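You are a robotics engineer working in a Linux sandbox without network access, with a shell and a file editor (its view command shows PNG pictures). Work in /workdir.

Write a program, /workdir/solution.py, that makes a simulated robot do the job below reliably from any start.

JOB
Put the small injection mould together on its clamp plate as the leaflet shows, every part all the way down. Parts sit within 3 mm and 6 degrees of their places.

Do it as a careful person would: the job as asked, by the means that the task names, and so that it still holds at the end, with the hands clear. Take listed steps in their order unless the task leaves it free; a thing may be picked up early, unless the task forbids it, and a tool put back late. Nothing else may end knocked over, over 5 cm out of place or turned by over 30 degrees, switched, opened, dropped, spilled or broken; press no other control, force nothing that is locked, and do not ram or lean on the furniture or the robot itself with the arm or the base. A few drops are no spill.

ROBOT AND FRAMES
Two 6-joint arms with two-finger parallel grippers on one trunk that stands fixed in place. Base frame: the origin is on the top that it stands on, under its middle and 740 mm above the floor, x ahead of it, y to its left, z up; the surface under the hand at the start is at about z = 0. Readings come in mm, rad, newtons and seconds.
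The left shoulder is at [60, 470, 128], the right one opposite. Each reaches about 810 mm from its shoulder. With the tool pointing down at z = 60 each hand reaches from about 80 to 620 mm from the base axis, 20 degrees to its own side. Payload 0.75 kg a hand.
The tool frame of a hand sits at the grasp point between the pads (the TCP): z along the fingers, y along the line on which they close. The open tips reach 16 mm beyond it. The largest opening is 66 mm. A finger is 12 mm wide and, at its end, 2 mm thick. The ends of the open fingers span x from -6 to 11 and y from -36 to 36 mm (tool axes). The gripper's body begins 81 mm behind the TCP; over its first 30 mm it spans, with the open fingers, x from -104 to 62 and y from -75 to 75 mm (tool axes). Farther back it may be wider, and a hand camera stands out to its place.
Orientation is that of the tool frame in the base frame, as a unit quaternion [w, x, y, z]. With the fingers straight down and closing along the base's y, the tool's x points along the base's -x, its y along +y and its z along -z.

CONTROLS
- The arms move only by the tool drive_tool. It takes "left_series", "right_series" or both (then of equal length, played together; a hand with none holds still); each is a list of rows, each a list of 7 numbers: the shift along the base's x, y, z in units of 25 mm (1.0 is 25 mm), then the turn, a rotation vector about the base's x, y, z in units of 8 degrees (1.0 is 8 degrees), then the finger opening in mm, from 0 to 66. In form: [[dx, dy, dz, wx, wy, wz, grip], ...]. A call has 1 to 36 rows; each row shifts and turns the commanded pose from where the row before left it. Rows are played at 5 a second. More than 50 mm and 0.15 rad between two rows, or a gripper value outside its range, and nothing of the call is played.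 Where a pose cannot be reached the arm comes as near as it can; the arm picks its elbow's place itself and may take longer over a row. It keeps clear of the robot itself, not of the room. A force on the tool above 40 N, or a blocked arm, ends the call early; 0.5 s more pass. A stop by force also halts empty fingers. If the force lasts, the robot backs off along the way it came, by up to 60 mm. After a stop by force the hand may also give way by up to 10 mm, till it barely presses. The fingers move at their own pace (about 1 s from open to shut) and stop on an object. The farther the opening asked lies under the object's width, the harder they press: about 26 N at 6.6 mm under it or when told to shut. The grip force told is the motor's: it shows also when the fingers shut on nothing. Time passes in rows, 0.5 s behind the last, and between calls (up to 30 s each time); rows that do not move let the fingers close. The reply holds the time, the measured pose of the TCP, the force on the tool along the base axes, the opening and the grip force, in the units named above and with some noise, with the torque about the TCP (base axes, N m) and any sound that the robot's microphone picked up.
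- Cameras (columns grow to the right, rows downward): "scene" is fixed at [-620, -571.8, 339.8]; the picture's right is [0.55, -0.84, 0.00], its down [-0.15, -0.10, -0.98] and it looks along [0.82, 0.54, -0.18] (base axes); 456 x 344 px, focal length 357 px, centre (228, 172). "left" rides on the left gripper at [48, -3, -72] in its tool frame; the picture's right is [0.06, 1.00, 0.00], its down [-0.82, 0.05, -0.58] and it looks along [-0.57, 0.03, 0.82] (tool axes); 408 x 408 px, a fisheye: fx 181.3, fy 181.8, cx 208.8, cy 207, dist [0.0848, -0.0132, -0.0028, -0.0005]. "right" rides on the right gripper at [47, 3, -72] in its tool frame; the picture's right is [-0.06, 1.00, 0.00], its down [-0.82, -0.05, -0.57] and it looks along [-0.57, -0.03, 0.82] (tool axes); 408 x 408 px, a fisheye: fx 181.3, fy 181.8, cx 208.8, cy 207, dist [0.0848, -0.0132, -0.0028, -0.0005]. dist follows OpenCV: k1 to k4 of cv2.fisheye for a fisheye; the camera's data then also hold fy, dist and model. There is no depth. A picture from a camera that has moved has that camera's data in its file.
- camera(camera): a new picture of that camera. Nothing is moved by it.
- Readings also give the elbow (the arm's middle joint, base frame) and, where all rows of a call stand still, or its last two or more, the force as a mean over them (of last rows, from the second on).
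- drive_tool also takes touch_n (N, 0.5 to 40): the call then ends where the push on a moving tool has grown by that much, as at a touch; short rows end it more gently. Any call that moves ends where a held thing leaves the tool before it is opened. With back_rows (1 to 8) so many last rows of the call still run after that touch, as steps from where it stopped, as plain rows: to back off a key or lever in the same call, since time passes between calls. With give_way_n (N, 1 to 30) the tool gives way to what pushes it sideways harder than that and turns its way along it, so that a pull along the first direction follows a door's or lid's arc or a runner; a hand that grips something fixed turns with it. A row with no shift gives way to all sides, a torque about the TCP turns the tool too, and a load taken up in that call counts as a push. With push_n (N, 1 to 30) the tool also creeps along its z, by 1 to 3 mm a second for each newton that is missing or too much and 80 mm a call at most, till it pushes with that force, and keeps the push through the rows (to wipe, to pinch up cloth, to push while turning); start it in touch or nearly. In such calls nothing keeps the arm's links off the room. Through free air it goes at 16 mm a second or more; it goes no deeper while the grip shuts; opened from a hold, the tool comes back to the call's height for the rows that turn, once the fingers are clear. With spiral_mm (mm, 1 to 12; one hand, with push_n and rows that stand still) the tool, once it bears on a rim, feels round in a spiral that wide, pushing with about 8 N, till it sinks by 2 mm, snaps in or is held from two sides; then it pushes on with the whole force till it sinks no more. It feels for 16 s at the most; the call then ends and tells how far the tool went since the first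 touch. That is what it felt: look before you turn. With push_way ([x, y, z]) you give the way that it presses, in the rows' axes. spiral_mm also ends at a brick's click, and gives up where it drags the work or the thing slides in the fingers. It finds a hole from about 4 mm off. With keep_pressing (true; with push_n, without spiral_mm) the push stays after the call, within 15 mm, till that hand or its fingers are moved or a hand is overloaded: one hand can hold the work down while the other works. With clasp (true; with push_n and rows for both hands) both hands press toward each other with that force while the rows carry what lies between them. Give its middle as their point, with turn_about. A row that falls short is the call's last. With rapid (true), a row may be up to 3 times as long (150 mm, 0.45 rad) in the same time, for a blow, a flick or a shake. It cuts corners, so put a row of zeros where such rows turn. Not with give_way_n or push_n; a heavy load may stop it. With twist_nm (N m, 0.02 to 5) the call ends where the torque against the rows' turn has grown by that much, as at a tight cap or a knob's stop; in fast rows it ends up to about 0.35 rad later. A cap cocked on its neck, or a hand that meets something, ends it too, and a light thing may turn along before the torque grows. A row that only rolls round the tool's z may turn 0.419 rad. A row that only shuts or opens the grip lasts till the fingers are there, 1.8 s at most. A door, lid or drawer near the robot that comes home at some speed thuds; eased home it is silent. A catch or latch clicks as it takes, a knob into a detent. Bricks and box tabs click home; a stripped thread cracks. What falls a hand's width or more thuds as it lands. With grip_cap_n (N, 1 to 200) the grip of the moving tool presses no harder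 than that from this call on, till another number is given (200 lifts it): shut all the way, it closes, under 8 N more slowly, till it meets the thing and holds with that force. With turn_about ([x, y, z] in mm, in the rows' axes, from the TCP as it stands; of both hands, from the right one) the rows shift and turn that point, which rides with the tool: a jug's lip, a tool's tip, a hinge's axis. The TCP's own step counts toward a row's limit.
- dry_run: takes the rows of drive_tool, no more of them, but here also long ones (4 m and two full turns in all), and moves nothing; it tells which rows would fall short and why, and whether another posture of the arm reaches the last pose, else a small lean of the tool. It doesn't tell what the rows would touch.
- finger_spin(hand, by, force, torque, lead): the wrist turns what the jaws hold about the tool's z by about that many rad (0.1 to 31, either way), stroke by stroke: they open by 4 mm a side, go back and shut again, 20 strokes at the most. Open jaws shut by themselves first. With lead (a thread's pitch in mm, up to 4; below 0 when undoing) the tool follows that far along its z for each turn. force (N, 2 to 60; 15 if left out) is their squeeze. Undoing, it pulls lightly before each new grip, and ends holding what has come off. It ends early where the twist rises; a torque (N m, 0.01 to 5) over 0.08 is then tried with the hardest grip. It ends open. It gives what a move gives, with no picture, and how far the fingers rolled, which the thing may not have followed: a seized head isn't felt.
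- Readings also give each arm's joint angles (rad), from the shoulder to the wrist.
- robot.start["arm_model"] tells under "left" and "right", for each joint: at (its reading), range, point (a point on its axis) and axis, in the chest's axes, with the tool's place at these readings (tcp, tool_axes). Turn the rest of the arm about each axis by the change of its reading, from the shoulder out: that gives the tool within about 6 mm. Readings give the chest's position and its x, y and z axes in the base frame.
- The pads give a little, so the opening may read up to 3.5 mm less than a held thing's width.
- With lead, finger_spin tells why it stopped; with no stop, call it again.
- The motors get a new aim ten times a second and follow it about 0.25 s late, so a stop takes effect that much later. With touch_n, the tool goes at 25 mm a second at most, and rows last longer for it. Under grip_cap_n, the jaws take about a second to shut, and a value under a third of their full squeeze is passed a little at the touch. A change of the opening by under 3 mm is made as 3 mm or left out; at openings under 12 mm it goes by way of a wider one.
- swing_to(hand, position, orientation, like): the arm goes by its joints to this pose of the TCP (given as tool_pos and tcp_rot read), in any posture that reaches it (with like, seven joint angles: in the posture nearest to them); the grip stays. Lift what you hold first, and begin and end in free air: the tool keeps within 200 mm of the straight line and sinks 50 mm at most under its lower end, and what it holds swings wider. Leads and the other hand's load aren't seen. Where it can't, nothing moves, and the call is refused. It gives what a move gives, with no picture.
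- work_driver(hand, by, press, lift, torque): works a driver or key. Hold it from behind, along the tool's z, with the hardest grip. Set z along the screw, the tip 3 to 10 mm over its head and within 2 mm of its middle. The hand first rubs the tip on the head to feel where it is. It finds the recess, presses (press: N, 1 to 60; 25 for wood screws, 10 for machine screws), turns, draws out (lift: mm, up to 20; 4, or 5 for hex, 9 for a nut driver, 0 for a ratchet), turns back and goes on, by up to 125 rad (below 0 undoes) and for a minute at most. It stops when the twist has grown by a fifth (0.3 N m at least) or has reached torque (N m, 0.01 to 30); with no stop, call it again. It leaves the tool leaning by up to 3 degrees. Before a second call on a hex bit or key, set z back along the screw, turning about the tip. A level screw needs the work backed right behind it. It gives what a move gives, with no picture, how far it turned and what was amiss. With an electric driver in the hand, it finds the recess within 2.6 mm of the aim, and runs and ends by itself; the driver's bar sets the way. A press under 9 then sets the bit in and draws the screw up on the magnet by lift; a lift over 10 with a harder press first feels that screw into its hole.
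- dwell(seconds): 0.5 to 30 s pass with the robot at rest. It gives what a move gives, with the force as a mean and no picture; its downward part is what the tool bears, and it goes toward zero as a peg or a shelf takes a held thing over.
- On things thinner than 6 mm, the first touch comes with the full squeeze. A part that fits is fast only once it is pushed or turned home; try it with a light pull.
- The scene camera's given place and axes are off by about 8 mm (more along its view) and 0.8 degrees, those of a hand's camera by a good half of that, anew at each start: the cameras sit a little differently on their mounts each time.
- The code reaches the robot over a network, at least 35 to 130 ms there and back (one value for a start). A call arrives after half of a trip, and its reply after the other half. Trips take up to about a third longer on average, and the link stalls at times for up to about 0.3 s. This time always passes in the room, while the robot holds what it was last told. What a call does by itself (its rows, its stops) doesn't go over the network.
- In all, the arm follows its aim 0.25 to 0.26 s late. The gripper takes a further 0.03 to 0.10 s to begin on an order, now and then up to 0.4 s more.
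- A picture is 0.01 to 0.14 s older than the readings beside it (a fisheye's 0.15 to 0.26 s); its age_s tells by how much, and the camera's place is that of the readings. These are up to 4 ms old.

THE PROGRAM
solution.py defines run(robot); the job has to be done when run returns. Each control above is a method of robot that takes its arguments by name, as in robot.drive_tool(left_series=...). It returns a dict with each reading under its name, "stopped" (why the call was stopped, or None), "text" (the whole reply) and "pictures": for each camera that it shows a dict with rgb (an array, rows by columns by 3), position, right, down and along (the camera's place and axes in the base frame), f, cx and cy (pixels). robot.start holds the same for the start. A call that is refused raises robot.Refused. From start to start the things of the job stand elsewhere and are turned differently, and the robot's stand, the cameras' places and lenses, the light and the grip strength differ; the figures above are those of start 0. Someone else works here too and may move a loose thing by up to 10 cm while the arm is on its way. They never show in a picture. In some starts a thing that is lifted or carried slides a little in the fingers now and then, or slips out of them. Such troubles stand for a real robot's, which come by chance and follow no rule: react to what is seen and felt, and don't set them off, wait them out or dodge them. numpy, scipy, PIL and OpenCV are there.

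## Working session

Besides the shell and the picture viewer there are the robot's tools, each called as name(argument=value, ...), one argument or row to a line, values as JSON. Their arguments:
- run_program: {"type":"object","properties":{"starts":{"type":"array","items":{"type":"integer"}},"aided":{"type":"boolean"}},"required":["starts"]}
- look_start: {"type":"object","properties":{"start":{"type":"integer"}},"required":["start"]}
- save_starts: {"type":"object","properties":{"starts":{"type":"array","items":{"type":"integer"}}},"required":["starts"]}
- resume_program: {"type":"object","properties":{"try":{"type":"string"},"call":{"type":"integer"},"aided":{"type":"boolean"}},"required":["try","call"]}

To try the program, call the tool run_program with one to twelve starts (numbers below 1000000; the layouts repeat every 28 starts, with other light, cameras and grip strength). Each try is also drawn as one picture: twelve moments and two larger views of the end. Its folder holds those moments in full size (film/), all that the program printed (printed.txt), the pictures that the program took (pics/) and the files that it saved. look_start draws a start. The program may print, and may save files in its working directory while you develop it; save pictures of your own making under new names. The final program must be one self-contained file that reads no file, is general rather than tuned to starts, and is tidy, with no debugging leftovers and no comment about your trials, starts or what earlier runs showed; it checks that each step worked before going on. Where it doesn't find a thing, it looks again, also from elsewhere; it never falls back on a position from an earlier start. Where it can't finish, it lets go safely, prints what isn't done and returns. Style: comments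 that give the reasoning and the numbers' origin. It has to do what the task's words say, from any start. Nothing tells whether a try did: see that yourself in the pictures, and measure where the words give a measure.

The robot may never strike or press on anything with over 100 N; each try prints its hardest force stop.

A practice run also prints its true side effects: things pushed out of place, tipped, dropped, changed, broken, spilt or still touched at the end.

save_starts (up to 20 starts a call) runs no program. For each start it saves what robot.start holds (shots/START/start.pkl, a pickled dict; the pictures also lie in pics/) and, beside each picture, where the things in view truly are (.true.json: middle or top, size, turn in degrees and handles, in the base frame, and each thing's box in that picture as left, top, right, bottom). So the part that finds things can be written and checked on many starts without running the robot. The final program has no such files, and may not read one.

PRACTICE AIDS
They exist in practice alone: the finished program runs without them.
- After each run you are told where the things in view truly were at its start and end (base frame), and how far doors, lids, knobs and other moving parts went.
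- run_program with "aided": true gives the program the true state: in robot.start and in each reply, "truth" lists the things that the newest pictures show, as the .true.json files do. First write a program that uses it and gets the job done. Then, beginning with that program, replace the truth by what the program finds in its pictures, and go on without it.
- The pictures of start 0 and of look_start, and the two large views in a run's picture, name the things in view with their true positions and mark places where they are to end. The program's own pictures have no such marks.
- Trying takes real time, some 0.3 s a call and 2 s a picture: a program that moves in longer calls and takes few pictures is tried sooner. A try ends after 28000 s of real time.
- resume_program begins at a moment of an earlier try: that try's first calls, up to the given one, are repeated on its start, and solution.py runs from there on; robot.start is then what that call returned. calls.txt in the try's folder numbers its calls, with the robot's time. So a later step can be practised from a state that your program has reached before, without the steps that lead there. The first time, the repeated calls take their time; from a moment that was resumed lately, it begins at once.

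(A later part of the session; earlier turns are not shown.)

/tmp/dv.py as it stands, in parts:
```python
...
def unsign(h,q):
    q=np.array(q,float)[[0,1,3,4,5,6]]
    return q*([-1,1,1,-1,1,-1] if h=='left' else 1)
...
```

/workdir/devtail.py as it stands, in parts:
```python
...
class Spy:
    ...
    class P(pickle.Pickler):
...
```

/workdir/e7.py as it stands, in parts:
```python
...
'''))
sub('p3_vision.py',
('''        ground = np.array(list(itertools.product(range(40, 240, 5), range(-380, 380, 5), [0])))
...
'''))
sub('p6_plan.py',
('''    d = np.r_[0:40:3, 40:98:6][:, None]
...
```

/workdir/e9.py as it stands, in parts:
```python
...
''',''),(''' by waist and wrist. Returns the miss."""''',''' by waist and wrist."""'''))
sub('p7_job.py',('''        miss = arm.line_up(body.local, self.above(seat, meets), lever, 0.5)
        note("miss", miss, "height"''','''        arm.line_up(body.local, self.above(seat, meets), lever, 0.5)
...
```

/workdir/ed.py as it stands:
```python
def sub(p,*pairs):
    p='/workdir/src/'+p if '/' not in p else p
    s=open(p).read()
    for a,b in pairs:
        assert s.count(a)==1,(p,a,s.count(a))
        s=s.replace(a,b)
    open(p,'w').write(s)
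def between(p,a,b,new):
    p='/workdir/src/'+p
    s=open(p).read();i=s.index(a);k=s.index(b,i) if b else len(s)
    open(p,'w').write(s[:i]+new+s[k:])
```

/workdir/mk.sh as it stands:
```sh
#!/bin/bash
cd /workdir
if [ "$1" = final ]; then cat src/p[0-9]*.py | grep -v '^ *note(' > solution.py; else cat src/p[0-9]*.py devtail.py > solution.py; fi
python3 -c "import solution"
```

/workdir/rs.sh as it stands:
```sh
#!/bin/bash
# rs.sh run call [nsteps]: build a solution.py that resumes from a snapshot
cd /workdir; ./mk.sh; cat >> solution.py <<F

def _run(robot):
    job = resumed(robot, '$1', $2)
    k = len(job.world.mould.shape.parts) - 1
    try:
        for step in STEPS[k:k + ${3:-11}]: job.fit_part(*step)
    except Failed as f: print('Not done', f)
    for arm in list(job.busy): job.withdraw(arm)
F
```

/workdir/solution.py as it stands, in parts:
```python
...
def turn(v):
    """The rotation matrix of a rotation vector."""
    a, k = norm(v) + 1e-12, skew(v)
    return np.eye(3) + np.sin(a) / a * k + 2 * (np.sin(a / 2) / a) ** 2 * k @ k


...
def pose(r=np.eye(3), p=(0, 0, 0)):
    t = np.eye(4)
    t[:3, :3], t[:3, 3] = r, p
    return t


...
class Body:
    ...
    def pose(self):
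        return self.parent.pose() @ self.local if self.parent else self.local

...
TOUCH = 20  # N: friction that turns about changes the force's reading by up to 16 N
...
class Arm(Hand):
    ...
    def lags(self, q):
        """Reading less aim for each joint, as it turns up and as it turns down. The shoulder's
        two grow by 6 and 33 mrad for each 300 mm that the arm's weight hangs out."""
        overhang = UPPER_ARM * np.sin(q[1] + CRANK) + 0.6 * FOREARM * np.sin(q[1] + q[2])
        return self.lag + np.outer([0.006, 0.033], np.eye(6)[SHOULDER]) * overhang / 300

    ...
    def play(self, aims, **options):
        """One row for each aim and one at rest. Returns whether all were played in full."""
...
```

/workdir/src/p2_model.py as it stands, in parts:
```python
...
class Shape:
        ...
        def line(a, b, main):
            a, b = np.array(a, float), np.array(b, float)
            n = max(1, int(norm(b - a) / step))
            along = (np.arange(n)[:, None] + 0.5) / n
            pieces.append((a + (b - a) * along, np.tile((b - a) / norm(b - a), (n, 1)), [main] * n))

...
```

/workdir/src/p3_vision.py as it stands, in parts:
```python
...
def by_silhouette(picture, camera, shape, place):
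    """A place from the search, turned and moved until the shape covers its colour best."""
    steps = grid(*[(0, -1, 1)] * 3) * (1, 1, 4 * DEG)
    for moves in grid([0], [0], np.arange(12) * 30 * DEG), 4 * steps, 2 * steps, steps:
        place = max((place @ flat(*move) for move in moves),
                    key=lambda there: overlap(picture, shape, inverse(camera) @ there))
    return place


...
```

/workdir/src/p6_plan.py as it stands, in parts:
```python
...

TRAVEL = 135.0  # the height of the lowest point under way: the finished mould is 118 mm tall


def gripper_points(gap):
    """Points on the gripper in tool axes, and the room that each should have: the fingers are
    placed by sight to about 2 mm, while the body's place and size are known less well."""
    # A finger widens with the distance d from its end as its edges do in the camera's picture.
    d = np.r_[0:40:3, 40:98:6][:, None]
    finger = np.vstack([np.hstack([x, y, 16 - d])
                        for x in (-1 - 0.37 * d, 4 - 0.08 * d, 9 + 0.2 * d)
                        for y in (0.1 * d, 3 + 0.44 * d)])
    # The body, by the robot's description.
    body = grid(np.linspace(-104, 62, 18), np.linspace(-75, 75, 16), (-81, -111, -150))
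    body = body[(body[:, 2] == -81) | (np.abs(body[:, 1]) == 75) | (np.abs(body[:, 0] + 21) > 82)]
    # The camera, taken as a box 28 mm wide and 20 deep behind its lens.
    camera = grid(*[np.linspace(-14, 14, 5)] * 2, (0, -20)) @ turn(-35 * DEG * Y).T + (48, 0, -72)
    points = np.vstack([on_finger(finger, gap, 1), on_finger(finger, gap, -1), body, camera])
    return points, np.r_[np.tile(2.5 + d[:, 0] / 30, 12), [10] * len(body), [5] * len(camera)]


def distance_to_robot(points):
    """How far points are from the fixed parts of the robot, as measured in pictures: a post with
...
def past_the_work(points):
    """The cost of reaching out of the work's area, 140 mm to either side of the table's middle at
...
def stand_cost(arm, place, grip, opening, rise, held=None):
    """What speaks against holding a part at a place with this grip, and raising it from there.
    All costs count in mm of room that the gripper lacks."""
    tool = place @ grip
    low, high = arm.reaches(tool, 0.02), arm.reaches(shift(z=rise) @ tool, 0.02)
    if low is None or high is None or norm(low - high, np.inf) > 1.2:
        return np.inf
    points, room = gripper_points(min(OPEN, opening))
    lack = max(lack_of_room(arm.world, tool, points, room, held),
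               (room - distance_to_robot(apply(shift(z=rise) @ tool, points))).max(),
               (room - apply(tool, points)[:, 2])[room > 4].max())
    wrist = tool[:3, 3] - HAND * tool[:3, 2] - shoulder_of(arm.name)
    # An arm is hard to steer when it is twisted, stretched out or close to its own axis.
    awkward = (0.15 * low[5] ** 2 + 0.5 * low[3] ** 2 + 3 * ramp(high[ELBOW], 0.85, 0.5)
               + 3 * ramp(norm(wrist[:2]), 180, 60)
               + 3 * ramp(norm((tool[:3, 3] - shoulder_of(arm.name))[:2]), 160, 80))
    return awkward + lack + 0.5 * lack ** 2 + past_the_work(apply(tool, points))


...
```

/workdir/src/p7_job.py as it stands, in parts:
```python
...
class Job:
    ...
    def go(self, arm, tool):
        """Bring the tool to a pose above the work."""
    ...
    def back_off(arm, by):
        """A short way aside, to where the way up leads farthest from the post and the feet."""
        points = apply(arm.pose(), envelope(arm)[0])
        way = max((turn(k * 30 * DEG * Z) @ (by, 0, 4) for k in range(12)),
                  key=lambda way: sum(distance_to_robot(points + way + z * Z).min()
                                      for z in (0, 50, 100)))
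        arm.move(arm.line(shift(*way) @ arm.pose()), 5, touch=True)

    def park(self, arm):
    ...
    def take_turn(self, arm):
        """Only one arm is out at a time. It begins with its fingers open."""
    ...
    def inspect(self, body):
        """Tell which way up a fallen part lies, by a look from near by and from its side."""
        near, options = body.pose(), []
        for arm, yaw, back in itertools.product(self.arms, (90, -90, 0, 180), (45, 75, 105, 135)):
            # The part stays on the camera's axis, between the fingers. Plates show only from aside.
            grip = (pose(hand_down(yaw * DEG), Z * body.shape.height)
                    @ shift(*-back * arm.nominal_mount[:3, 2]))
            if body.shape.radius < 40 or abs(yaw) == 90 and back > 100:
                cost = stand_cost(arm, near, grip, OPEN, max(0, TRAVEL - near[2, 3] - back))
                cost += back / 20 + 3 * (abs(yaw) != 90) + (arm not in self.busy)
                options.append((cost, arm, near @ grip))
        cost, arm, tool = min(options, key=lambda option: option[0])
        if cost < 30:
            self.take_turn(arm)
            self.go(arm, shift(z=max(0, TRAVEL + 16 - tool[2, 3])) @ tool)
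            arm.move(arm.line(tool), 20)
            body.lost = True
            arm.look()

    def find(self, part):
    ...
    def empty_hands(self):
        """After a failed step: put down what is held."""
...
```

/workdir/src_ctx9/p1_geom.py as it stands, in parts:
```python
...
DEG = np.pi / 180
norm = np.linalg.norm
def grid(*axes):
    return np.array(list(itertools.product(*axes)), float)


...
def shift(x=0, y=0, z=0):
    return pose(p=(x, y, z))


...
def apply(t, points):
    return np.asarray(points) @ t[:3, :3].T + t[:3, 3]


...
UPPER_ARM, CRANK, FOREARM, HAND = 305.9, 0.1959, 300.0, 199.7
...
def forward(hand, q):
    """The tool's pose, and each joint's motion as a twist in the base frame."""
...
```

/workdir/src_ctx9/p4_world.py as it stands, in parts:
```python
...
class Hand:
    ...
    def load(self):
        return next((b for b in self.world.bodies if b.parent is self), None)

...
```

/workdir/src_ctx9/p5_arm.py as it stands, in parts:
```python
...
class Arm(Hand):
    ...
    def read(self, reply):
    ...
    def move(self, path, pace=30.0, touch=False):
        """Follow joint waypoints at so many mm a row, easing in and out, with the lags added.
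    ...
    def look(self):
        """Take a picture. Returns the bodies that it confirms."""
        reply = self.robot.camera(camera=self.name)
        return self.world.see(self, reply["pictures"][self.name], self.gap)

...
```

resume_program(
  try="038_start2029",
  call=238,
)

```text
start 2029: the program ran to its end; ended at 679 s after 64 calls; force stops 0; side effects: none; picture: runs/043_start2029/film.png
truly, at the start (base frame, mm): mould clamp plate middle [151.0, -39.0, 54.0], turned 97.0 degrees; spacer block middle [261.0, -136.0, 22.0], turned 72.0 degrees; spacer block middle [219.0, -279.0, 22.0], turned 108.0 degrees; ejector pin plate middle [120.0, -222.0, 39.0], turned 88.0 degrees; return spring middle [260.0, 217.0, 31.0], turned 88.0 degrees; return spring middle [262.0, 255.0, 31.0], turned 88.0 degrees; core plate middle [6.0, -265.0, 10.0], turned 56.0 degrees; core insert middle [29.0, 91.0, 12.0], turned 92.0 degrees; core insert middle [239.0, 116.0, 12.0], turned 97.0 degrees; cavity plate middle [25.0, 233.0, 11.0], turned 108.0 degrees; sprue bush middle [263.0, 297.0, 30.0], turned 88.0 degrees; locating ring middle [175.0, 320.0, 6.0], turned 110.0 degrees; parts block middle [262.0, 259.0, 13.0], turned 88.0 degrees
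truly, at the end (base frame, mm): mould clamp plate middle [150.0, -38.0, 54.0], turned 97.0 degrees; spacer block middle [158.0, -99.0, 38.0], turned 97.0 degrees; spacer block middle [142.0, 23.0, 38.0], turned 97.0 degrees; ejector pin plate middle [150.0, -38.0, 55.0], turned 97.0 degrees; core plate middle [150.0, -38.0, 70.0], turned 97.0 degrees; core insert middle [147.0, -18.0, 82.0], turned 74.0 degrees; cavity plate middle [25.0, 233.0, 11.0], turned 108.0 degrees; sprue bush middle [264.0, 296.0, 30.0], turned 89.0 degrees; locating ring middle [175.0, 320.0, 6.0], turned 110.0 degrees; parts block middle [263.0, 258.0, 13.0], turned 89.0 degrees
Not done no core insert is to be seen
```

```bash
cd /workdir && for d in $(ls -d runs/* | tail -1); do echo == $d; grep -v "candidate\|   press" $d/notes.txt | sed 's/np.float64//g; s/out of reach, approached as far as the arm can//' | cut -c1-150 | head -60; done
```

```text
== runs/043_start2029
ODD 239 None ["left hand : row 32 (row 32: the arm would meet the robot's body; short by 5.0 mm and 0.0 rad)"]
  look 242 l clpl:0.85/1.7 capl:0.87/1.2 pabl:0.65/1.5 coin:0.33/0.6
  look 245 l capl:0.95/1.1 coin?:0.36/0.3
  look 248 l clpl:0.94/1.5 capl:0.98/0.6 pabl:0.99/2.9 lori:0.91/2.1
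  look 251 r clpl:0.98/0.7 capl:0.99/0.9 coin?:0.52/1.8
  look 254 l clpl:0.91/1.0 capl:0.94/0.5 pabl:0.58/2.0 coin?:0.37/0.6
  look 256 l clpl:0.93/0.4 capl:0.91/0.9 pabl:0.95/2.2 lori:0.84/1.6 spbu:0.98/1.4
  look 259 r clpl:0.91/1.0 coin?:0.31/0.5
  look 261 r clpl:0.71/0.8
  look 264 l capl:0.99/0.9 pabl:0.93/3.1 lori:0.83/2.3 spbu:0.88/2.0 coin?:0.33/0.4
  look 267 r clpl:0.91/1.7
  look 269 r clpl:0.96/1.6
ODD 271 None ["left hand : row 23 (row 23: the arm would meet the robot's body; short by 40.0 mm and 0.07 rad)"]
  look 274 l clpl:0.80/0.6 capl:0.88/0.4 pabl:0.64/1.0 coin:0.43/0.3
  look 277 l capl:0.98/0.8 coin?:0.40/1.4
  look 280 l clpl:0.94/1.1 capl:0.94/0.8 pabl:0.94/2.0 lori:0.89/1.4
  look 283 r clpl:0.97/0.4 capl:0.99/0.5 coin?:0.52/1.1
  look 286 l clpl:0.90/1.1 capl:0.97/0.7 pabl:0.64/1.8 coin?:0.28/1.2
  look 288 l clpl:0.89/0.7 capl:0.91/0.9 pabl:0.99/1.9 lori:0.84/1.1 spbu:0.93/0.9
  look 291 r clpl:0.88/0.8 coin?:0.40/1.3
  look 293 r clpl:0.69/0.8
  look 296 l capl:0.99/0.7 pabl:0.99/2.6 lori:0.84/1.9 spbu:0.89/1.6
  look 299 r clpl:0.91/1.5
  look 301 r clpl:0.94/1.2
```

```bash
cd /workdir && grep -B8 "look 245" runs/043_start2029/notes.txt | cut -c1-120; python3 ov.py 043_start2029 242 245 277 -n -s 1.3 -b 44,40,364,320
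```

```text
    candidate -1 [152.48 -56.37  85.87] 97.49 0.64 0.72 0.20157506 36 1.00 0.60
    candidate -1 [-39.63  49.72   0.  ] 0.00 0.73 0.86 0.5018065 36 1.00 1.44
    candidate -1 [-39.95  50.97   0.  ] 0.00 0.71 0.76 0.5341745 42 1.00 0.86
  look 242 l clpl:0.85/1.7 capl:0.87/1.2 pabl:0.65/1.5 coin:0.33/0.6
    candidate -1 [-39.8   47.16  -0.53] -0.03 0.68 0.71 0.62270176 38 1.00 2.51
    candidate -1 [-37.3   47.03   0.  ] 0.00 0.63 0.68 0.6192977 47 1.00 1.58
    candidate -1 [-28.72  54.63   0.  ] 0.00 0.63 0.69 0.29959837 42 1.00 1.52
    candidate 3 [-37.92  49.51   0.  ] 149.20 0.51 0.56 0.5338242 43 1.00 0.70
  look 245 l capl:0.95/1.1 coin?:0.36/0.3
```

View /workdir/v/a.png

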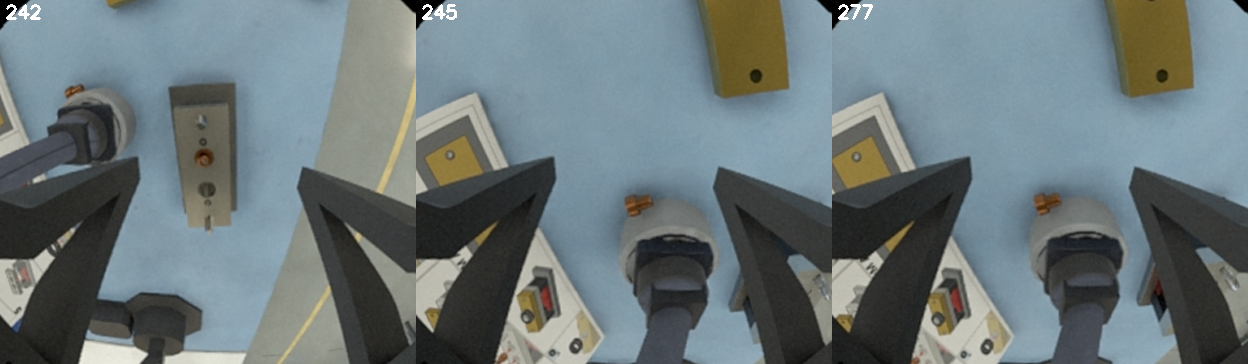

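```bash
cd /workdir && python3 - <<'E'
from ed import *
sub('p3_vision.py',
('''    for moves in grid([0], [0], np.arange(12) * 30 * DEG), 4 * steps, 2 * steps, steps:
''','''    for moves in grid(*[(0, -4, 4)] * 2, np.arange(12) * 30 * DEG), 3 * steps, 2 * steps, steps:
'''))
sub('p7_job.py',
('''        """Tell which way up a fallen part lies, by a look from near by and from its side."""''',
 '''        """Tell which way up a fallen part lies, by a look from near by, best from its side."""'''),
('''                options.append((cost, arm, near @ grip))
        cost, arm, tool = min(options, key=lambda option: option[0])
        if cost < 30:
            self.take_turn(arm)
            self.go(arm, shift(z=max(0, TRAVEL + 16 - tool[2, 3])) @ tool)
            arm.move(arm.line(tool), 20)
            body.lost = True
            arm.look()
''','''                options += [(cost, yaw, arm, near @ grip)] if cost < 30 else []
        while options:
            _, yaw, arm, tool = min(options, key=lambda option: option[0])
            self.take_turn(arm)
            self.go(arm, shift(z=max(0, TRAVEL + 16 - tool[2, 3])) @ tool)
            arm.move(arm.line(tool), 20)
            body.lost = True
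            if body in arm.look():
                return
            options = [option for option in options if option[1] != yaw]
'''))
E
./rs.sh 038_start2029 238 1
```

```text
(no output)
```

resume_program(
  try="038_start2029",
  call=238,
)

```text
start 2029: the program ran to its end; ended at 740 s after 176 calls; force stops 0; side effects: none; picture: runs/044_start2029/film.png
truly, at the start (base frame, mm): mould clamp plate middle [151.0, -39.0, 54.0], turned 97.0 degrees; spacer block middle [261.0, -136.0, 22.0], turned 72.0 degrees; spacer block middle [219.0, -279.0, 22.0], turned 108.0 degrees; ejector pin plate middle [120.0, -222.0, 39.0], turned 88.0 degrees; return spring middle [260.0, 217.0, 31.0], turned 88.0 degrees; return spring middle [262.0, 255.0, 31.0], turned 88.0 degrees; core plate middle [6.0, -265.0, 10.0], turned 56.0 degrees; core insert middle [29.0, 91.0, 12.0], turned 92.0 degrees; core insert middle [239.0, 116.0, 12.0], turned 97.0 degrees; cavity plate middle [25.0, 233.0, 11.0], turned 108.0 degrees; sprue bush middle [263.0, 297.0, 30.0], turned 88.0 degrees; locating ring middle [175.0, 320.0, 6.0], turned 110.0 degrees; parts block middle [262.0, 259.0, 13.0], turned 88.0 degrees
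truly, at the end (base frame, mm): mould clamp plate middle [150.0, -38.0, 54.0], turned 97.0 degrees; spacer block middle [158.0, -99.0, 38.0], turned 97.0 degrees; spacer block middle [142.0, 23.0, 38.0], turned 97.0 degrees; ejector pin plate middle [150.0, -38.0, 55.0], turned 97.0 degrees; return spring middle [145.0, -1.0, 45.0], turned 78.0 degrees; core plate middle [150.0, -38.0, 70.0], turned 97.0 degrees; core insert middle [-33.0, 46.0, 10.0], turned -66.0 degrees; core insert middle [147.0, -18.0, 82.0], turned 74.0 degrees; cavity plate middle [25.0, 233.0, 11.0], turned 108.0 degrees; sprue bush middle [264.0, 296.0, 30.0], turned 89.0 degrees; locating ring middle [175.0, 320.0, 6.0], turned 110.0 degrees; mould leaflet middle [-223.0, -74.0, 133.0], turned 105.0 degrees; parts block middle [263.0, 258.0, 13.0], turned 89.0 degrees
Not done there is no room to put the core insert down
The left hand could not be parked (the arm was stopped on its way up).
```

```bash
cd /workdir && for d in $(ls -d runs/* | tail -1); do echo == $d; grep -v "candidate\|   press" $d/notes.txt | sed 's/np.float64//g; s/out of reach, approached as far as the arm can//' | cut -c1-150 | head -50; done
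```

```text
== runs/044_start2029
ODD 239 None ["left hand : row 32 (row 32: the arm would meet the robot's body; short by 5.0 mm and 0.0 rad)"]
  look 242 l clpl:0.91/1.1 capl:0.88/0.6 pabl:0.81/1.4 coin:0.63/0.9
ODD 243 None ["left hand : row 16 (row 16: the arm would meet the robot's body; short by 6.0 mm and 0.017 rad)"]
  look 246 l clpl:0.95/1.2 capl:0.97/1.0 pabl:0.93/2.5 lori:0.89/2.2
ODD 247 None ["left hand : row 11 (row 11: the arm would meet the robot's body; short by 8.0 mm and 0.017 rad)"]
  look 251 r clpl:0.98/0.6 capl:0.99/0.5 coin?:0.53/2.3
  look 254 l clpl:0.98/1.3 capl:0.97/1.0 pabl:0.83/2.2 coin?:0.44/0.3
  look 256 l clpl:0.95/0.5 capl:0.90/1.0 pabl:0.99/2.2 lori:0.84/1.5 spbu:0.96/1.4
  look 259 r clpl:0.90/1.1 coin?:0.33/1.3
  look 261 r clpl:0.75/1.1 coin?:0.27/0.2
  look 264 l capl:0.99/0.7 pabl:0.99/3.2 lori:0.87/2.2 spbu:0.96/2.0
  look 267 r clpl:0.94/1.3
  look 269 r clpl:0.87/1.3
ODD 271 None ["left hand : row 23 (row 23: the arm would meet the robot's body; short by 5.0 mm and 0.017 rad)"]
  look 274 l clpl:0.90/0.8 capl:0.88/0.3 pabl:0.64/0.5 coin:0.61/1.0
cost 95.95 [(400.2), (696.7), (425.9), (96.9)]
PLAN core insert -20.00 left RELAY pitch 24.00 at [-34.02  48.88  -0.63] posture 3 to (array([100., 120.,   0.]), 0) clamp [150.5  -36.43]
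  look 276 l clpl:0.92/0.5 capl:0.67/0.6 coin:0.77/1.2
  look 278 l coin:0.70/1.3
ODD 279 None ["left hand : row 3 (row 3: the arm would meet the robot's body; short by 8.0 mm and 0.0 rad)"]
ODD 281 None ["left hand : row 2 (row 2: the arm would meet the robot's body; short by 6.0 mm and 0.0 rad)"]
ODD 283 None ["left hand : row 1 (row 1: the arm would meet the robot's body; short by 6.0 mm and 0.017 rad)"]
ODD 285 None ["left hand : row 1 (row 1: the arm would meet the robot's body; short by 4.0 mm and 0.0 rad)"]
ODD 287 None ["left hand : row 1 (row 1: the arm would meet the robot's body; short by 6.0 mm and 0.017 rad)"]
ODD 290 None ["left hand : row 1 (row 1: the arm would meet the robot's body; short by 6.0 mm and 0.017 rad)"]
ODD 292 None ["left hand : row 1 (row 1: the arm would meet the robot's body; short by 6.0 mm and 0.017 rad)"]
ODD 294 None ["left hand : row 1 (row 1: the arm would meet the robot's body; short by 6.0 mm and 0.017 rad)"]
ODD 296 None ["left hand : row 1 (row 1: the arm would meet the robot's body; short by 6.0 mm and 0.017 rad)"]
ODD 298 None ["left hand : row 1 (row 1: the arm would meet the robot's body; short by 6.0 mm and 0.017 rad)"]
ODD 301 None ["left hand : row 3 (row 3: the arm would meet the robot's body; short by 4.0 mm and 0.017 rad)"]
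pick off [-7.4  -6.57 44.61 -1.69  2.19  0.68]
FAILED the fingers missed the core insert
ODD 308 None ["left hand : row 18 (row 18: the arm would meet the robot's body; short by 39.0 mm and 0.07 rad)"]
  look 311 l clpl:0.85/0.7 capl:0.88/0.5 pabl:0.68/0.8 coin:0.72/1.1
cost 105.53 [(387.2), (621.6), (411.6), (105.6)]
PLAN core insert -20.00 left RELAY pitch 24.00 at [-34.04  49.39  -0.86] posture 3 to (array([100., 120.,   0.]), 0) clamp [150.5  -36.41]
  look 313 l clpl:0.91/0.4 capl:0.94/0.8 coin:0.85/1.7
  look 315 l coin:0.64/1.8
ODD 318 None ["left hand : row 2 (row 2: the arm would meet the robot's body; short by 6.0 mm and 0.035 rad)"]
REFUSED 318 swing_to it found no way there; nothing moved
ODD 319 None ["left hand : row 1 (row 1: the arm would meet the robot's body; short by 6.0 mm and 0.017 rad)"]
REFUSED 319 swing_to it found no way there; nothing moved
ODD 320 None ["left hand : row 1 (row 1: the arm would meet the robot's body; short by 6.0 mm and 0.017 rad)"]
REFUSED 320 swing_to it found no way there; nothing moved
ODD 321 None ["left hand : row 1 (row 1: the arm would meet the robot's body; short by 5.0 mm and 0.017 rad)"]
REFUSED 321 swing_to it found no way there; nothing moved
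ODD 322 None ["left hand : row 1 (row 1: the arm would meet the robot's body; short by 5.0 mm and 0.017 rad)"]
REFUSED 322 swing_to it found no way there; nothing moved
ODD 323 None ["left hand : row 1 (row 1: the arm would meet the robot's body; short by 5.0 mm and 0.017 rad)"]
REFUSED 323 swing_to it found no way there; nothing moved
```

```bash
cd /workdir && cat > t37.py <<'E'
from dv import *
# poses at which the robot refused to go nearer to its body
R=[]
for f in sorted(glob.glob('runs/0[234]*/notes.txt')):
    if "meet the robot's body" not in open(f).read(): continue
    LG=pickle.load(open(f[:-9]+'log.pkl','rb'));last=None
    for e in LG:
        if e[0]=='call' and e[1]=='drive_tool' and "meet the robot's body" in e[3]['text']:
            h='left' if 'left_series' in e[2] else 'right';r=e[3];q=unsign(h,r[h+'_joint angles']);T=forward(h,q)[0]
            if last is not None and norm(T[:3,3]-last)<6: continue
            last=T[:3,3];P,room=gripper_points(r[h+'_finger_gap']);Q=apply(T,P);d=distance_to_robot(Q);k=d.argmin()
            w=T[:3,3]-HAND*T[:3,2];el=np.array(r[h+'_elbow']);L=np.linspace(w,el,20);dl=distance_to_robot(L)
            L2=np.linspace(w,T[:3,3],20);d2=distance_to_robot(L2)
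            print(f[5:-10],e[4],h[0],T[:3,3].round(),'z',T[:3,2].round(1),'dmin %.0f'%d[k],P[k].round(),'forearm %.0f@%d'%(dl.min(),dl.argmin()),'axis %.0f@%d'%(d2.min(),d2.argmin()))
E
python3 t37.py | tail -50; grep -n "HAND" src/p1_geom.py | head -3
```

```text
90:UPPER_ARM, CRANK, FOREARM, HAND = 305.9, 0.1959, 300.0, 199.7
100:    links = (0 * Z, UPPER_ARM * turn(Y * CRANK) @ Z, FOREARM * Z, 0 * Z, 0 * Z, HAND * Z)
110:    wrist = tool[:3, 3] - HAND * tool[:3, 2] - shoulder_of(hand)Traceback (most recent call last):
  File "/workdir/t37.py", line 6, in <module>
    LG=pickle.load(open(f[:-9]+'log.pkl','rb'));last=None
                   ~~~~^^^^^^^^^^^^^^^^^^^^^^^
FileNotFoundError: [Errno 2] No such file or directory: 'runs/025_start100/log.pkl'
```

```bash
cd /workdir && sed -i "s/^    if \"meet the robot's body\" not in open(f).read(): continue/    if \"meet the robot's body\" not in open(f).read() or not glob.glob(f[:-9]+'log.pkl'): continue/" t37.py; python3 t37.py | tail -50; df -h . | tail -1
```

```text
028_start211 128 l [ -1. 103. 166.] z [ 0.  0. -1.] dmin -21 [-104.  -35. -111.] forearm 92@0 axis 83@19
028_start212 266 r [100. -28.  27.] z [ 0.2 -0.  -1. ] dmin 3 [ 71.  14. -80.] forearm 77@0 axis 43@12
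029_start205 83 l [204. 279.  93.] z [-0.4 -0.9 -0.2] dmin -1 [-104.  -55. -111.] forearm 103@2 axis 101@7
030_start197 88 r [-45. -75.  63.] z [-0.2  0.3 -0.9] dmin -1 [11. 40.  7.] forearm 121@0 axis 41@19
030_start197 90 r [-52. -77.  53.] z [-0.2  0.3 -0.9] dmin -3 [ 62.  75. -81.] forearm 121@0 axis 46@19
030_start197 94 r [-57. -78.  47.] z [-0.2  0.3 -0.9] dmin -5 [ 62.  75. -81.] forearm 121@0 axis 50@19
030_start197 110 r [-59. -79.  40.] z [-0.2  0.3 -0.9] dmin -5 [ 62.  75. -81.] forearm 121@0 axis 52@19
030_start197 116 r [-63. -79.  36.] z [-0.2  0.3 -0.9] dmin -5 [ 62.  75. -81.] forearm 121@0 axis 55@19
038_start2029 239 l [ 33.  27. 193.] z [-0.1  0.  -1. ] dmin -10 [-26. -75. -81.] forearm 96@0 axis 44@19
038_start2029 249 l [-30.  59.  25.] z [ 0.1 -0.4 -0.9] dmin 3 [ 71.  14. -80.] forearm 112@0 axis 20@19
038_start2029 255 l [-32.  62.  17.] z [ 0.1 -0.3 -0.9] dmin 5 [ 71.  14. -80.] forearm 111@0 axis 23@19
039_start301 29 r [ -34. -135.  161.] z [ 0. -0. -1.] dmin 9 [-104.   -5.  -81.] forearm 115@0 axis 99@19
039_start302 41 l [111. 420. 140.] z [-0. -0. -1.] dmin 62 [ 9. 36. 16.] forearm 266@19 axis 78@19
039_start307 33 r [  21. -408.  136.] z [ 0.  0. -1.] dmin 57 [ 9. 36. 16.] forearm 273@19 axis 74@19
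043_start2029 239 l [ 32.  27. 192.] z [-0.1  0.  -1. ] dmin -10 [-26. -75. -81.] forearm 96@0 axis 44@19
044_start2029 239 l [ 32.  26. 193.] z [-0.1  0.  -1. ] dmin -10 [-26. -75. -81.] forearm 96@0 axis 43@19
044_start2029 243 l [-42. 135. 154.] z [-0. -0. -1.] dmin 10 [-104.   -5.  -81.] forearm 117@0 axis 94@19
044_start2029 271 l [ 30.  28. 195.] z [-0.1  0.  -1. ] dmin -11 [-16. -75. -81.] forearm 93@0 axis 43@19
044_start2029 279 l [-33.  59.  58.] z [ 0.1 -0.4 -0.9] dmin 2 [ 71.  14. -80.] forearm 111@0 axis 21@19
044_start2029 296 l [-36.  54.  59.] z [ 0.1 -0.4 -0.9] dmin 1 [ 71.  14. -80.] forearm 112@0 axis 18@19
044_start2029 308 l [ 31.  23. 193.] z [-0.1  0.  -1. ] dmin -11 [ -4. -77. -78.] forearm 93@0 axis 41@19
044_start2029 318 l [-29.  59.  25.] z [ 0.1 -0.4 -0.9] dmin 3 [ 71.  14. -80.] forearm 113@0 axis 19@19
/dev/vda        252G  7.6G   74G  10% /
```

```bash
cd /workdir && python3 - <<'E'
from ed import *
sub('p7_job.py',
('''        arm.move(arm.line(shift(*way) @ arm.pose()), 5, touch=True)
''','''        # All in one row: the robot ends a call at the first row that is too near to its body.
        q = arm.line(shift(*way) @ arm.pose())[-1]
        arm.play([q - np.where(q > arm.q, *arm.lags(q))], touch_n=TOUCH)
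'''))
E
./rs.sh 038_start2029 270 1; python3 - <<'E'
s=open('/workdir/solution.py').read()
s=s.replace("    k = len(job.world.mould.shape.parts) - 1\n","    k = len(job.world.mould.shape.parts) - 1\n    job.empty_hands()\n")
open('/workdir/solution.py','w').write(s)
E
```

```text
(no output)
```

resume_program(
  try="038_start2029",
  call=270,
)

```text
start 2029: the program ran to its end; ended at 810 s after 92 calls; force stops 1, the hardest at 40 N; side effects: none; picture: runs/045_start2029/film.png
truly, at the start (base frame, mm): mould clamp plate middle [151.0, -39.0, 54.0], turned 97.0 degrees; spacer block middle [261.0, -136.0, 22.0], turned 72.0 degrees; spacer block middle [219.0, -279.0, 22.0], turned 108.0 degrees; ejector pin plate middle [120.0, -222.0, 39.0], turned 88.0 degrees; return spring middle [260.0, 217.0, 31.0], turned 88.0 degrees; return spring middle [262.0, 255.0, 31.0], turned 88.0 degrees; core plate middle [6.0, -265.0, 10.0], turned 56.0 degrees; core insert middle [29.0, 91.0, 12.0], turned 92.0 degrees; core insert middle [239.0, 116.0, 12.0], turned 97.0 degrees; cavity plate middle [25.0, 233.0, 11.0], turned 108.0 degrees; sprue bush middle [263.0, 297.0, 30.0], turned 88.0 degrees; locating ring middle [175.0, 320.0, 6.0], turned 110.0 degrees; parts block middle [262.0, 259.0, 13.0], turned 88.0 degrees
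truly, at the end (base frame, mm): mould clamp plate middle [150.0, -37.0, 54.0], turned 97.0 degrees; spacer block middle [158.0, -98.0, 38.0], turned 97.0 degrees; spacer block middle [142.0, 25.0, 38.0], turned 97.0 degrees; ejector pin plate middle [150.0, -37.0, 55.0], turned 97.0 degrees; core plate middle [150.0, -37.0, 70.0], turned 97.0 degrees; core insert middle [152.0, -56.0, 82.0], turned 75.0 degrees; core insert middle [147.0, -17.0, 82.0], turned 74.0 degrees; cavity plate middle [25.0, 233.0, 11.0], turned 108.0 degrees; sprue bush middle [264.0, 296.0, 30.0], turned 89.0 degrees; locating ring middle [175.0, 320.0, 6.0], turned 110.0 degrees; parts block middle [263.0, 258.0, 13.0], turned 89.0 degrees
```

```bash
cd /workdir && for d in $(ls -d runs/* | tail -1); do echo == $d; grep  "ODD\|PLAN\|FAIL\|REFU\|verify" $d/notes.txt | sed 's/np.float64//g; s/out of reach, approached as far as the arm can//' | cut -c1-150 | head -30; done
```

```text
== runs/045_start2029
ODD 271 None ["left hand : row 1 (row 1: the arm would meet the robot's body; short by 11.0 mm and 0.017 rad)"]
ODD 273 None ["left hand : row 1 (row 1: the arm would meet the robot's body; short by 11.0 mm and 0.017 rad)"]
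ODD 275 None ["left hand : row 1 (row 1: the arm would meet the robot's body; short by 10.0 mm and 0.017 rad)"]
PLAN core insert -20.00 left RELAY pitch 0.00 at [118.31 242.44  -0.16] posture 3 to (array([140., 120.,   0.]), 0) clamp [150.33 -36.41]
PLAN core insert -20.00 left RELAY pitch 32.00 at [141.69 117.56  -2.12] posture 3 to (array([110.66,  95.21,  12.  ]), 90) clamp [150.37 -36.08]
PLAN core insert -20.00 left  pitch 8.00 at [119.23  99.5    0.51] posture -1 to None clamp [150.59 -36.08]
ODD 354 stopped in row 7 (left hand): the force on the tool passed its limit at 40 N (the readings are from after the stop); the commanded pose is now
verify [-0.03 -0.07 -0.58  0.62 -0.04 -0.  ] 0.74
```

```bash
cd /workdir && python3 - <<'E'
from ed import *
sub('p6_plan.py',
('''the finished mould is 118 mm tall
''','''the finished mould is 118 mm tall
# The hand camera in tool axes, taken as a box 28 mm wide and 20 deep behind its lens.
CAMERA = grid(*[np.linspace(-14, 14, 5)] * 2, (0, -20)) @ turn(-35 * DEG * Y).T + (48, 0, -72)
'''),
('''    # The camera, taken as a box 28 mm wide and 20 deep behind its lens.
    camera = grid(*[np.linspace(-14, 14, 5)] * 2, (0, -20)) @ turn(-35 * DEG * Y).T + (48, 0, -72)
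''',''),
('''body, camera])''','''body, CAMERA])'''),('''[5] * len(camera)]''','''[5] * len(CAMERA)]'''),
('''    return awkward + lack + 0.5 * lack ** 2 + past_the_work(apply(tool, points))''',
'''    # The robot itself stops the camera some millimetres short of its post.
    guarded = 2 * max(0, 8 - distance_to_robot(apply(tool, CAMERA)).min())
    return awkward + guarded + lack + 0.5 * lack ** 2 + past_the_work(apply(tool, points))'''))
E
./mk.sh; cat bushy.py >> solution.py
```

```text
(no output)
```

resume_program(
  try="039_start300",
  call=26,
  aided=true,
)

```text
start 300: the program ran to its end; ended at 150 s after 37 calls; force stops 0; side effects: md sprue is still touched; picture: runs/046_start300/film.png
truly, at the start (base frame, mm): mould clamp plate middle [155.0, 54.0, 54.0], turned -108.0 degrees; spacer block middle [14.0, 142.0, 22.0], turned -113.0 degrees; spacer block middle [58.0, 268.0, 22.0], turned -89.0 degrees; ejector pin plate middle [169.0, 340.0, 39.0], turned -73.0 degrees; return spring middle [34.0, -114.0, 31.0], turned -83.0 degrees; return spring middle [38.0, -152.0, 31.0], turned -83.0 degrees; core plate middle [272.0, 271.0, 10.0], turned -98.0 degrees; core insert middle [130.0, -107.0, 12.0], turned -117.0 degrees; core insert middle [165.0, -158.0, 12.0], turned -107.0 degrees; cavity plate middle [271.0, -168.0, 11.0], turned -103.0 degrees; sprue bush middle [44.0, -193.0, 30.0], turned -83.0 degrees; locating ring middle [142.0, -241.0, 6.0], turned -119.0 degrees; brass bush middle [554.0, -491.0, 15.0], turned 0.0 degrees; brass bush middle [554.0, -448.0, 15.0], turned 0.0 degrees; brass bush middle [554.0, -411.0, 15.0], turned 0.0 degrees; brass bush middle [606.0, -412.0, 15.0], turned 0.0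 degrees
truly, at the end (base frame, mm): mould clamp plate middle [155.0, 54.0, 54.0], turned -108.0 degrees; spacer block middle [14.0, 142.0, 22.0], turned -113.0 degrees; spacer block middle [58.0, 268.0, 22.0], turned -89.0 degrees; ejector pin plate middle [169.0, 340.0, 39.0], turned -73.0 degrees; return spring middle [34.0, -114.0, 31.0], turned -83.0 degrees; return spring middle [38.0, -152.0, 31.0], turned -83.0 degrees; core plate middle [272.0, 271.0, 10.0], turned -98.0 degrees; core insert middle [130.0, -107.0, 12.0], turned -117.0 degrees; core insert middle [165.0, -158.0, 12.0], turned -107.0 degrees; cavity plate middle [271.0, -168.0, 11.0], turned -103.0 degrees; sprue bush middle [210.0, -119.0, 152.0], turned 54.0 degrees; locating ring middle [144.0, -242.0, 6.0], turned -120.0 degrees; parts block middle [39.0, -156.0, 13.0], turned -83.0 degrees; mould leaflet middle [450.0, 115.0, 133.0], turned -91.0 degrees; sensor cover middle [559.0, 561.0, 25.0], turned -89.0 degrees; sensor cover middle [557.0, 621.0, 25.0], turned -89.0 degrees
IN HAND [{'name': 'sprue bush', 'centre': [210.0, -119.0, 152.0], 'size': [26.0, 26.0, 36.0], 'yaw': 54.0, 'tilt': 0, 'foot_top_z': [134.0, 170.0]}] 0.9846181008054035
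```

resume_program(
  try="039_start302",
  call=27,
  aided=true,
)

```text
start 302: the program ran to its end; ended at 112 s after 12 calls; force stops 0; side effects: none; picture: runs/047_start302/film.png
truly, at the start (base frame, mm): mould clamp plate middle [108.0, -10.0, 54.0], turned 90.0 degrees; spacer block middle [226.0, -91.0, 22.0], turned 56.0 degrees; spacer block middle [228.0, -171.0, 22.0], turned 83.0 degrees; ejector pin plate middle [146.0, -271.0, 39.0], turned 114.0 degrees; return spring middle [221.0, 184.0, 31.0], turned 110.0 degrees; return spring middle [208.0, 220.0, 31.0], turned 110.0 degrees; core plate middle [29.0, -281.0, 10.0], turned 101.0 degrees; core insert middle [252.0, 63.0, 12.0], turned 55.0 degrees; core insert middle [107.0, 193.0, 12.0], turned 62.0 degrees; cavity plate middle [-3.0, 213.0, 11.0], turned 105.0 degrees; sprue bush middle [194.0, 259.0, 30.0], turned 110.0 degrees; locating ring middle [103.0, 289.0, 6.0], turned 92.0 degrees; parts block middle [207.0, 223.0, 13.0], turned 110.0 degrees
truly, at the end (base frame, mm): mould clamp plate middle [108.0, -10.0, 54.0], turned 90.0 degrees; spacer block middle [226.0, -91.0, 22.0], turned 56.0 degrees; spacer block middle [228.0, -171.0, 22.0], turned 83.0 degrees; ejector pin plate middle [146.0, -271.0, 39.0], turned 114.0 degrees; return spring middle [221.0, 184.0, 31.0], turned 110.0 degrees; return spring middle [208.0, 220.0, 31.0], turned 110.0 degrees; core plate middle [29.0, -281.0, 10.0], turned 101.0 degrees; core insert middle [252.0, 63.0, 12.0], turned 55.0 degrees; core insert middle [107.0, 193.0, 12.0], turned 62.0 degrees; cavity plate middle [-3.0, 213.0, 11.0], turned 105.0 degrees; sprue bush middle [117.0, 367.0, 11.0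], turned 105.0 degrees; locating ring middle [103.0, 288.0, 6.0], turned 92.0 degrees; parts block middle [207.0, 224.0, 13.0], turned 110.0 degrees
Not done there is no way to carry the sprue bush
```

resume_program(
  try="039_start307",
  call=27,
  aided=true,
)

```text
start 307: the program ran to its end; ended at 961 s after 176 calls; force stops 0; side effects: none; picture: runs/048_start307/film.png
truly, at the start (base frame, mm): mould clamp plate middle [171.0, 35.0, 54.0], turned -76.0 degrees; spacer block middle [60.0, 95.0, 22.0], turned -105.0 degrees; spacer block middle [14.0, 296.0, 22.0], turned -62.0 degrees; ejector pin plate middle [132.0, 290.0, 39.0], turned -72.0 degrees; return spring middle [47.0, -174.0, 31.0], turned -83.0 degrees; return spring middle [51.0, -212.0, 31.0], turned -83.0 degrees; core plate middle [240.0, 307.0, 10.0], turned -109.0 degrees; core insert middle [168.0, -120.0, 12.0], turned -69.0 degrees; core insert middle [13.0, -95.0, 12.0], turned -82.0 degrees; cavity plate middle [274.0, -222.0, 11.0], turned -92.0 degrees; sprue bush middle [56.0, -253.0, 30.0], turned -83.0 degrees; locating ring middle [188.0, -185.0, 6.0], turned -68.0 degrees; brass bush middle [554.0, -498.0, 15.0], turned 0.0 degrees; mould leaflet middle [475.0, -7.0, 133.0], turned -93.0 degrees; brass bush middle [606.0, -462.0, 15.0], turned 0.0 degrees; parts bin middle [630.0, -500.0, 60.0], turned -89.0 degrees
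truly, at the end (base frame, mm): mould clamp plate middle [171.0, 35.0, 54.0], turned -76.0 degrees; spacer block middle [60.0, 95.0, 22.0], turned -105.0 degrees; spacer block middle [14.0, 296.0, 22.0], turned -62.0 degrees; ejector pin plate middle [132.0, 290.0, 39.0], turned -72.0 degrees; return spring middle [47.0, -174.0, 31.0], turned -83.0 degrees; return spring middle [51.0, -212.0, 31.0], turned -83.0 degrees; core plate middle [240.0, 307.0, 10.0], turned -109.0 degrees; core insert middle [168.0, -120.0, 12.0], turned -69.0 degrees; core insert middle [13.0, -95.0, 12.0], turned -82.0 degrees; cavity plate middle [274.0, -222.0, 11.0], turned -92.0 degrees; sprue bush middle [22.0, -355.0, 13.0], turned -59.0 degrees; locating ring middle [188.0, -185.0, 6.0], turned -68.0 degrees; mould leaflet middle [475.0, -7.0, 133.0], turned -93.0 degrees; parts block middle [52.0, -216.0, 13.0], turned -83.0 degrees; brass bush middle [606.0, -462.0, 15.0], turned 0.0 degrees; parts bin middle [630.0, -500.0, 60.0], turned -89.0 degrees
Not done no sprue bush is to be seen
```

resume_program(
  try="039_start301",
  call=26,
  aided=true,
)

```text
start 301: the program ran to its end; ended at 186 s after 42 calls; force stops 0; side effects: md sprue is still touched; picture: runs/049_start301/film.png
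truly, at the start (base frame, mm): mould clamp plate middle [115.0, 51.0, 54.0], turned -85.0 degrees; spacer block middle [-71.0, 177.0, 22.0], turned -103.0 degrees; spacer block middle [-37.0, 227.0, 22.0], turned -91.0 degrees; ejector pin plate middle [44.0, 253.0, 39.0], turned -81.0 degrees; return spring middle [-6.0, -92.0, 31.0], turned -115.0 degrees; return spring middle [-22.0, -127.0, 31.0], turned -115.0 degrees; core plate middle [201.0, 283.0, 10.0], turned -81.0 degrees; core insert middle [66.0, -101.0, 12.0], turned -96.0 degrees; core insert middle [59.0, -164.0, 12.0], turned -101.0 degrees; cavity plate middle [155.0, -146.0, 11.0], turned -71.0 degrees; sprue bush middle [-40.0, -165.0, 30.0], turned -115.0 degrees; locating ring middle [41.0, -317.0, 6.0], turned -82.0 degrees; brass bush middle [504.0, -461.0, 15.0], turned 0.0 degrees; brass bush middle [504.0, -498.0, 15.0], turned 0.0 degrees; brass bush middle [504.0, -541.0, 15.0], turned 0.0 degrees; brass bush middle [556.0, -462.0, 15.0], turned 0.0 degrees
truly, at the end (base frame, mm): mould clamp plate middle [115.0, 51.0, 54.0], turned -85.0 degrees; spacer block middle [-71.0, 177.0, 22.0], turned -103.0 degrees; spacer block middle [-37.0, 227.0, 22.0], turned -91.0 degrees; ejector pin plate middle [44.0, 253.0, 39.0], turned -81.0 degrees; return spring middle [-6.0, -92.0, 31.0], turned -115.0 degrees; return spring middle [-22.0, -127.0, 31.0], turned -115.0 degrees; core plate middle [201.0, 283.0, 10.0], turned -81.0 degrees; core insert middle [66.0, -101.0, 12.0], turned -96.0 degrees; core insert middle [59.0, -164.0, 12.0], turned -101.0 degrees; cavity plate middle [155.0, -146.0, 11.0], turned -71.0 degrees; sprue bush middle [19.0, -221.0, 151.0], turned 152.0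 degrees; locating ring middle [-7.0, -287.0, 6.0], turned -81.0 degrees; parts block middle [-24.0, -130.0, 13.0], turned -115.0 degrees; sensor cover middle [509.0, 511.0, 25.0], turned -89.0 degrees; sensor cover middle [507.0, 571.0, 25.0], turned -89.0 degrees; sensor cover middle [580.0, 511.0, 25.0], turned -93.0 degrees
IN HAND [{'name': 'sprue bush', 'centre': [19.0, -221.0, 151.0], 'size': [26.0, 26.0, 36.0], 'yaw': 152.0, 'tilt': 1, 'foot_top_z': [133.0, 169.0]}] 1.1011205690464292
```

```bash
cd /workdir && for d in $(ls -d runs/* | tail -4); do echo == $d; grep  "ODD\|PLAN\|FAIL\|REFU\|verify" $d/notes.txt | sed 's/np.float64//g; s/out of reach, approached as far as the arm can//' | cut -c1-135 | head -14; done
```

```text
== runs/046_start300
PLAN sprue bush 0.00 right RELAY pitch 16.00 at [  97.82 -210.21   -4.84] posture 12 to (array([ 213.61, -118.24,   24.01]), 70) clamp 
PLAN sprue bush 0.00 right  pitch 8.00 at [ 205.45 -118.99   -0.19] posture -1 to None clamp [152.84  53.22]
== runs/047_start302
ODD 37 None ["left hand : row 3 (row 3: the arm would meet the robot's body; short by 15.0 mm and 0.0 rad)"]
== runs/048_start307
ODD 65 None ["right hand : row 3 (row 3: the arm would meet the robot's body; short by 13.0 mm and 0.0 rad)"]
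PLAN sprue bush 0.00 right RELAY pitch 40.00 at [  33.27 -349.21   -0.9 ] posture 13 to (array([ 133.  , -159.98,   29.  ]), 90) clamp 
ODD 71 None ["right hand : row 5 (row 5: the arm would meet the robot's body; short by 15.0 mm and 0.0 rad)"]
FAILED the sprue bush is not where it was
PLAN sprue bush 0.00 right RELAY pitch 40.00 at [  31.23 -350.75   -1.62] posture 13 to (array([ 132.99, -160.38,   29.  ]), 90) clamp 
FAILED the sprue bush is not where it was
ODD 87 None ["right hand : row 3 (row 3: the arm would meet the robot's body; short by 12.0 mm and 0.0 rad)"]
PLAN sprue bush 0.00 right RELAY pitch 40.00 at [  32.95 -348.19   -0.05] posture 13 to (array([ 132.99, -159.49,   29.  ]), 90) clamp 
ODD 93 None ["right hand : row 5 (row 5: the arm would meet the robot's body; short by 13.0 mm and 0.0 rad)"]
ODD 96 None ["right hand : row 2 (row 2: the arm would meet the robot's body; short by 4.0 mm and 0.0 rad)"]
ODD 98 None ["right hand : row 1 (row 1: the arm would meet the robot's body; short by 4.0 mm and 0.017 rad)"]
ODD 100 None ["right hand : row 1 (row 1: the arm would meet the robot's body; short by 5.0 mm and 0.017 rad)"]
ODD 102 None ["right hand : row 1 (row 1: the arm would meet the robot's body; short by 5.0 mm and 0.017 rad)"]
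ODD 104 None ["right hand : row 1 (row 1: the arm would meet the robot's body; short by 5.0 mm and 0.017 rad)"]
== runs/049_start301
ODD 29 None ["right hand : row 3 (row 3: the arm would meet the robot's body; short by 16.0 mm and 0.035 rad)"]
PLAN sprue bush 0.00 right RELAY pitch 8.00 at [  39.04 -240.21   -4.54] posture 12 to (array([   7.  , -224.4 ,   24.01]), 70) clamp [
PLAN sprue bush 0.00 right  pitch 8.00 at [  22.97 -221.99    0.09] posture -1 to None clamp [117.39  52.17]
```

```bash
cd /workdir && cat mk.sh && ./mk.sh && wc -l solution.py src/*.py && ls runs | tail
```

```text
#!/bin/bash
cd /workdir
if [ "$1" = final ]; then cat src/p[0-9]*.py | grep -v '^ *note(' > solution.py; else cat src/p[0-9]*.py devtail.py > solution.py; fi
python3 -c "import solution"
  2078 solution.py
    18 src/p0_head.py
   127 src/p1_geom.py
   261 src/p2_model.py
   294 src/p3_vision.py
   388 src/p4_world.py
   251 src/p5_arm.py
   190 src/p6_plan.py
   476 src/p7_job.py
  4083 total
040_start305
041_start303
042_start2025
043_start2029
044_start2029
045_start2029
046_start300
047_start302
048_start307
049_start301
```

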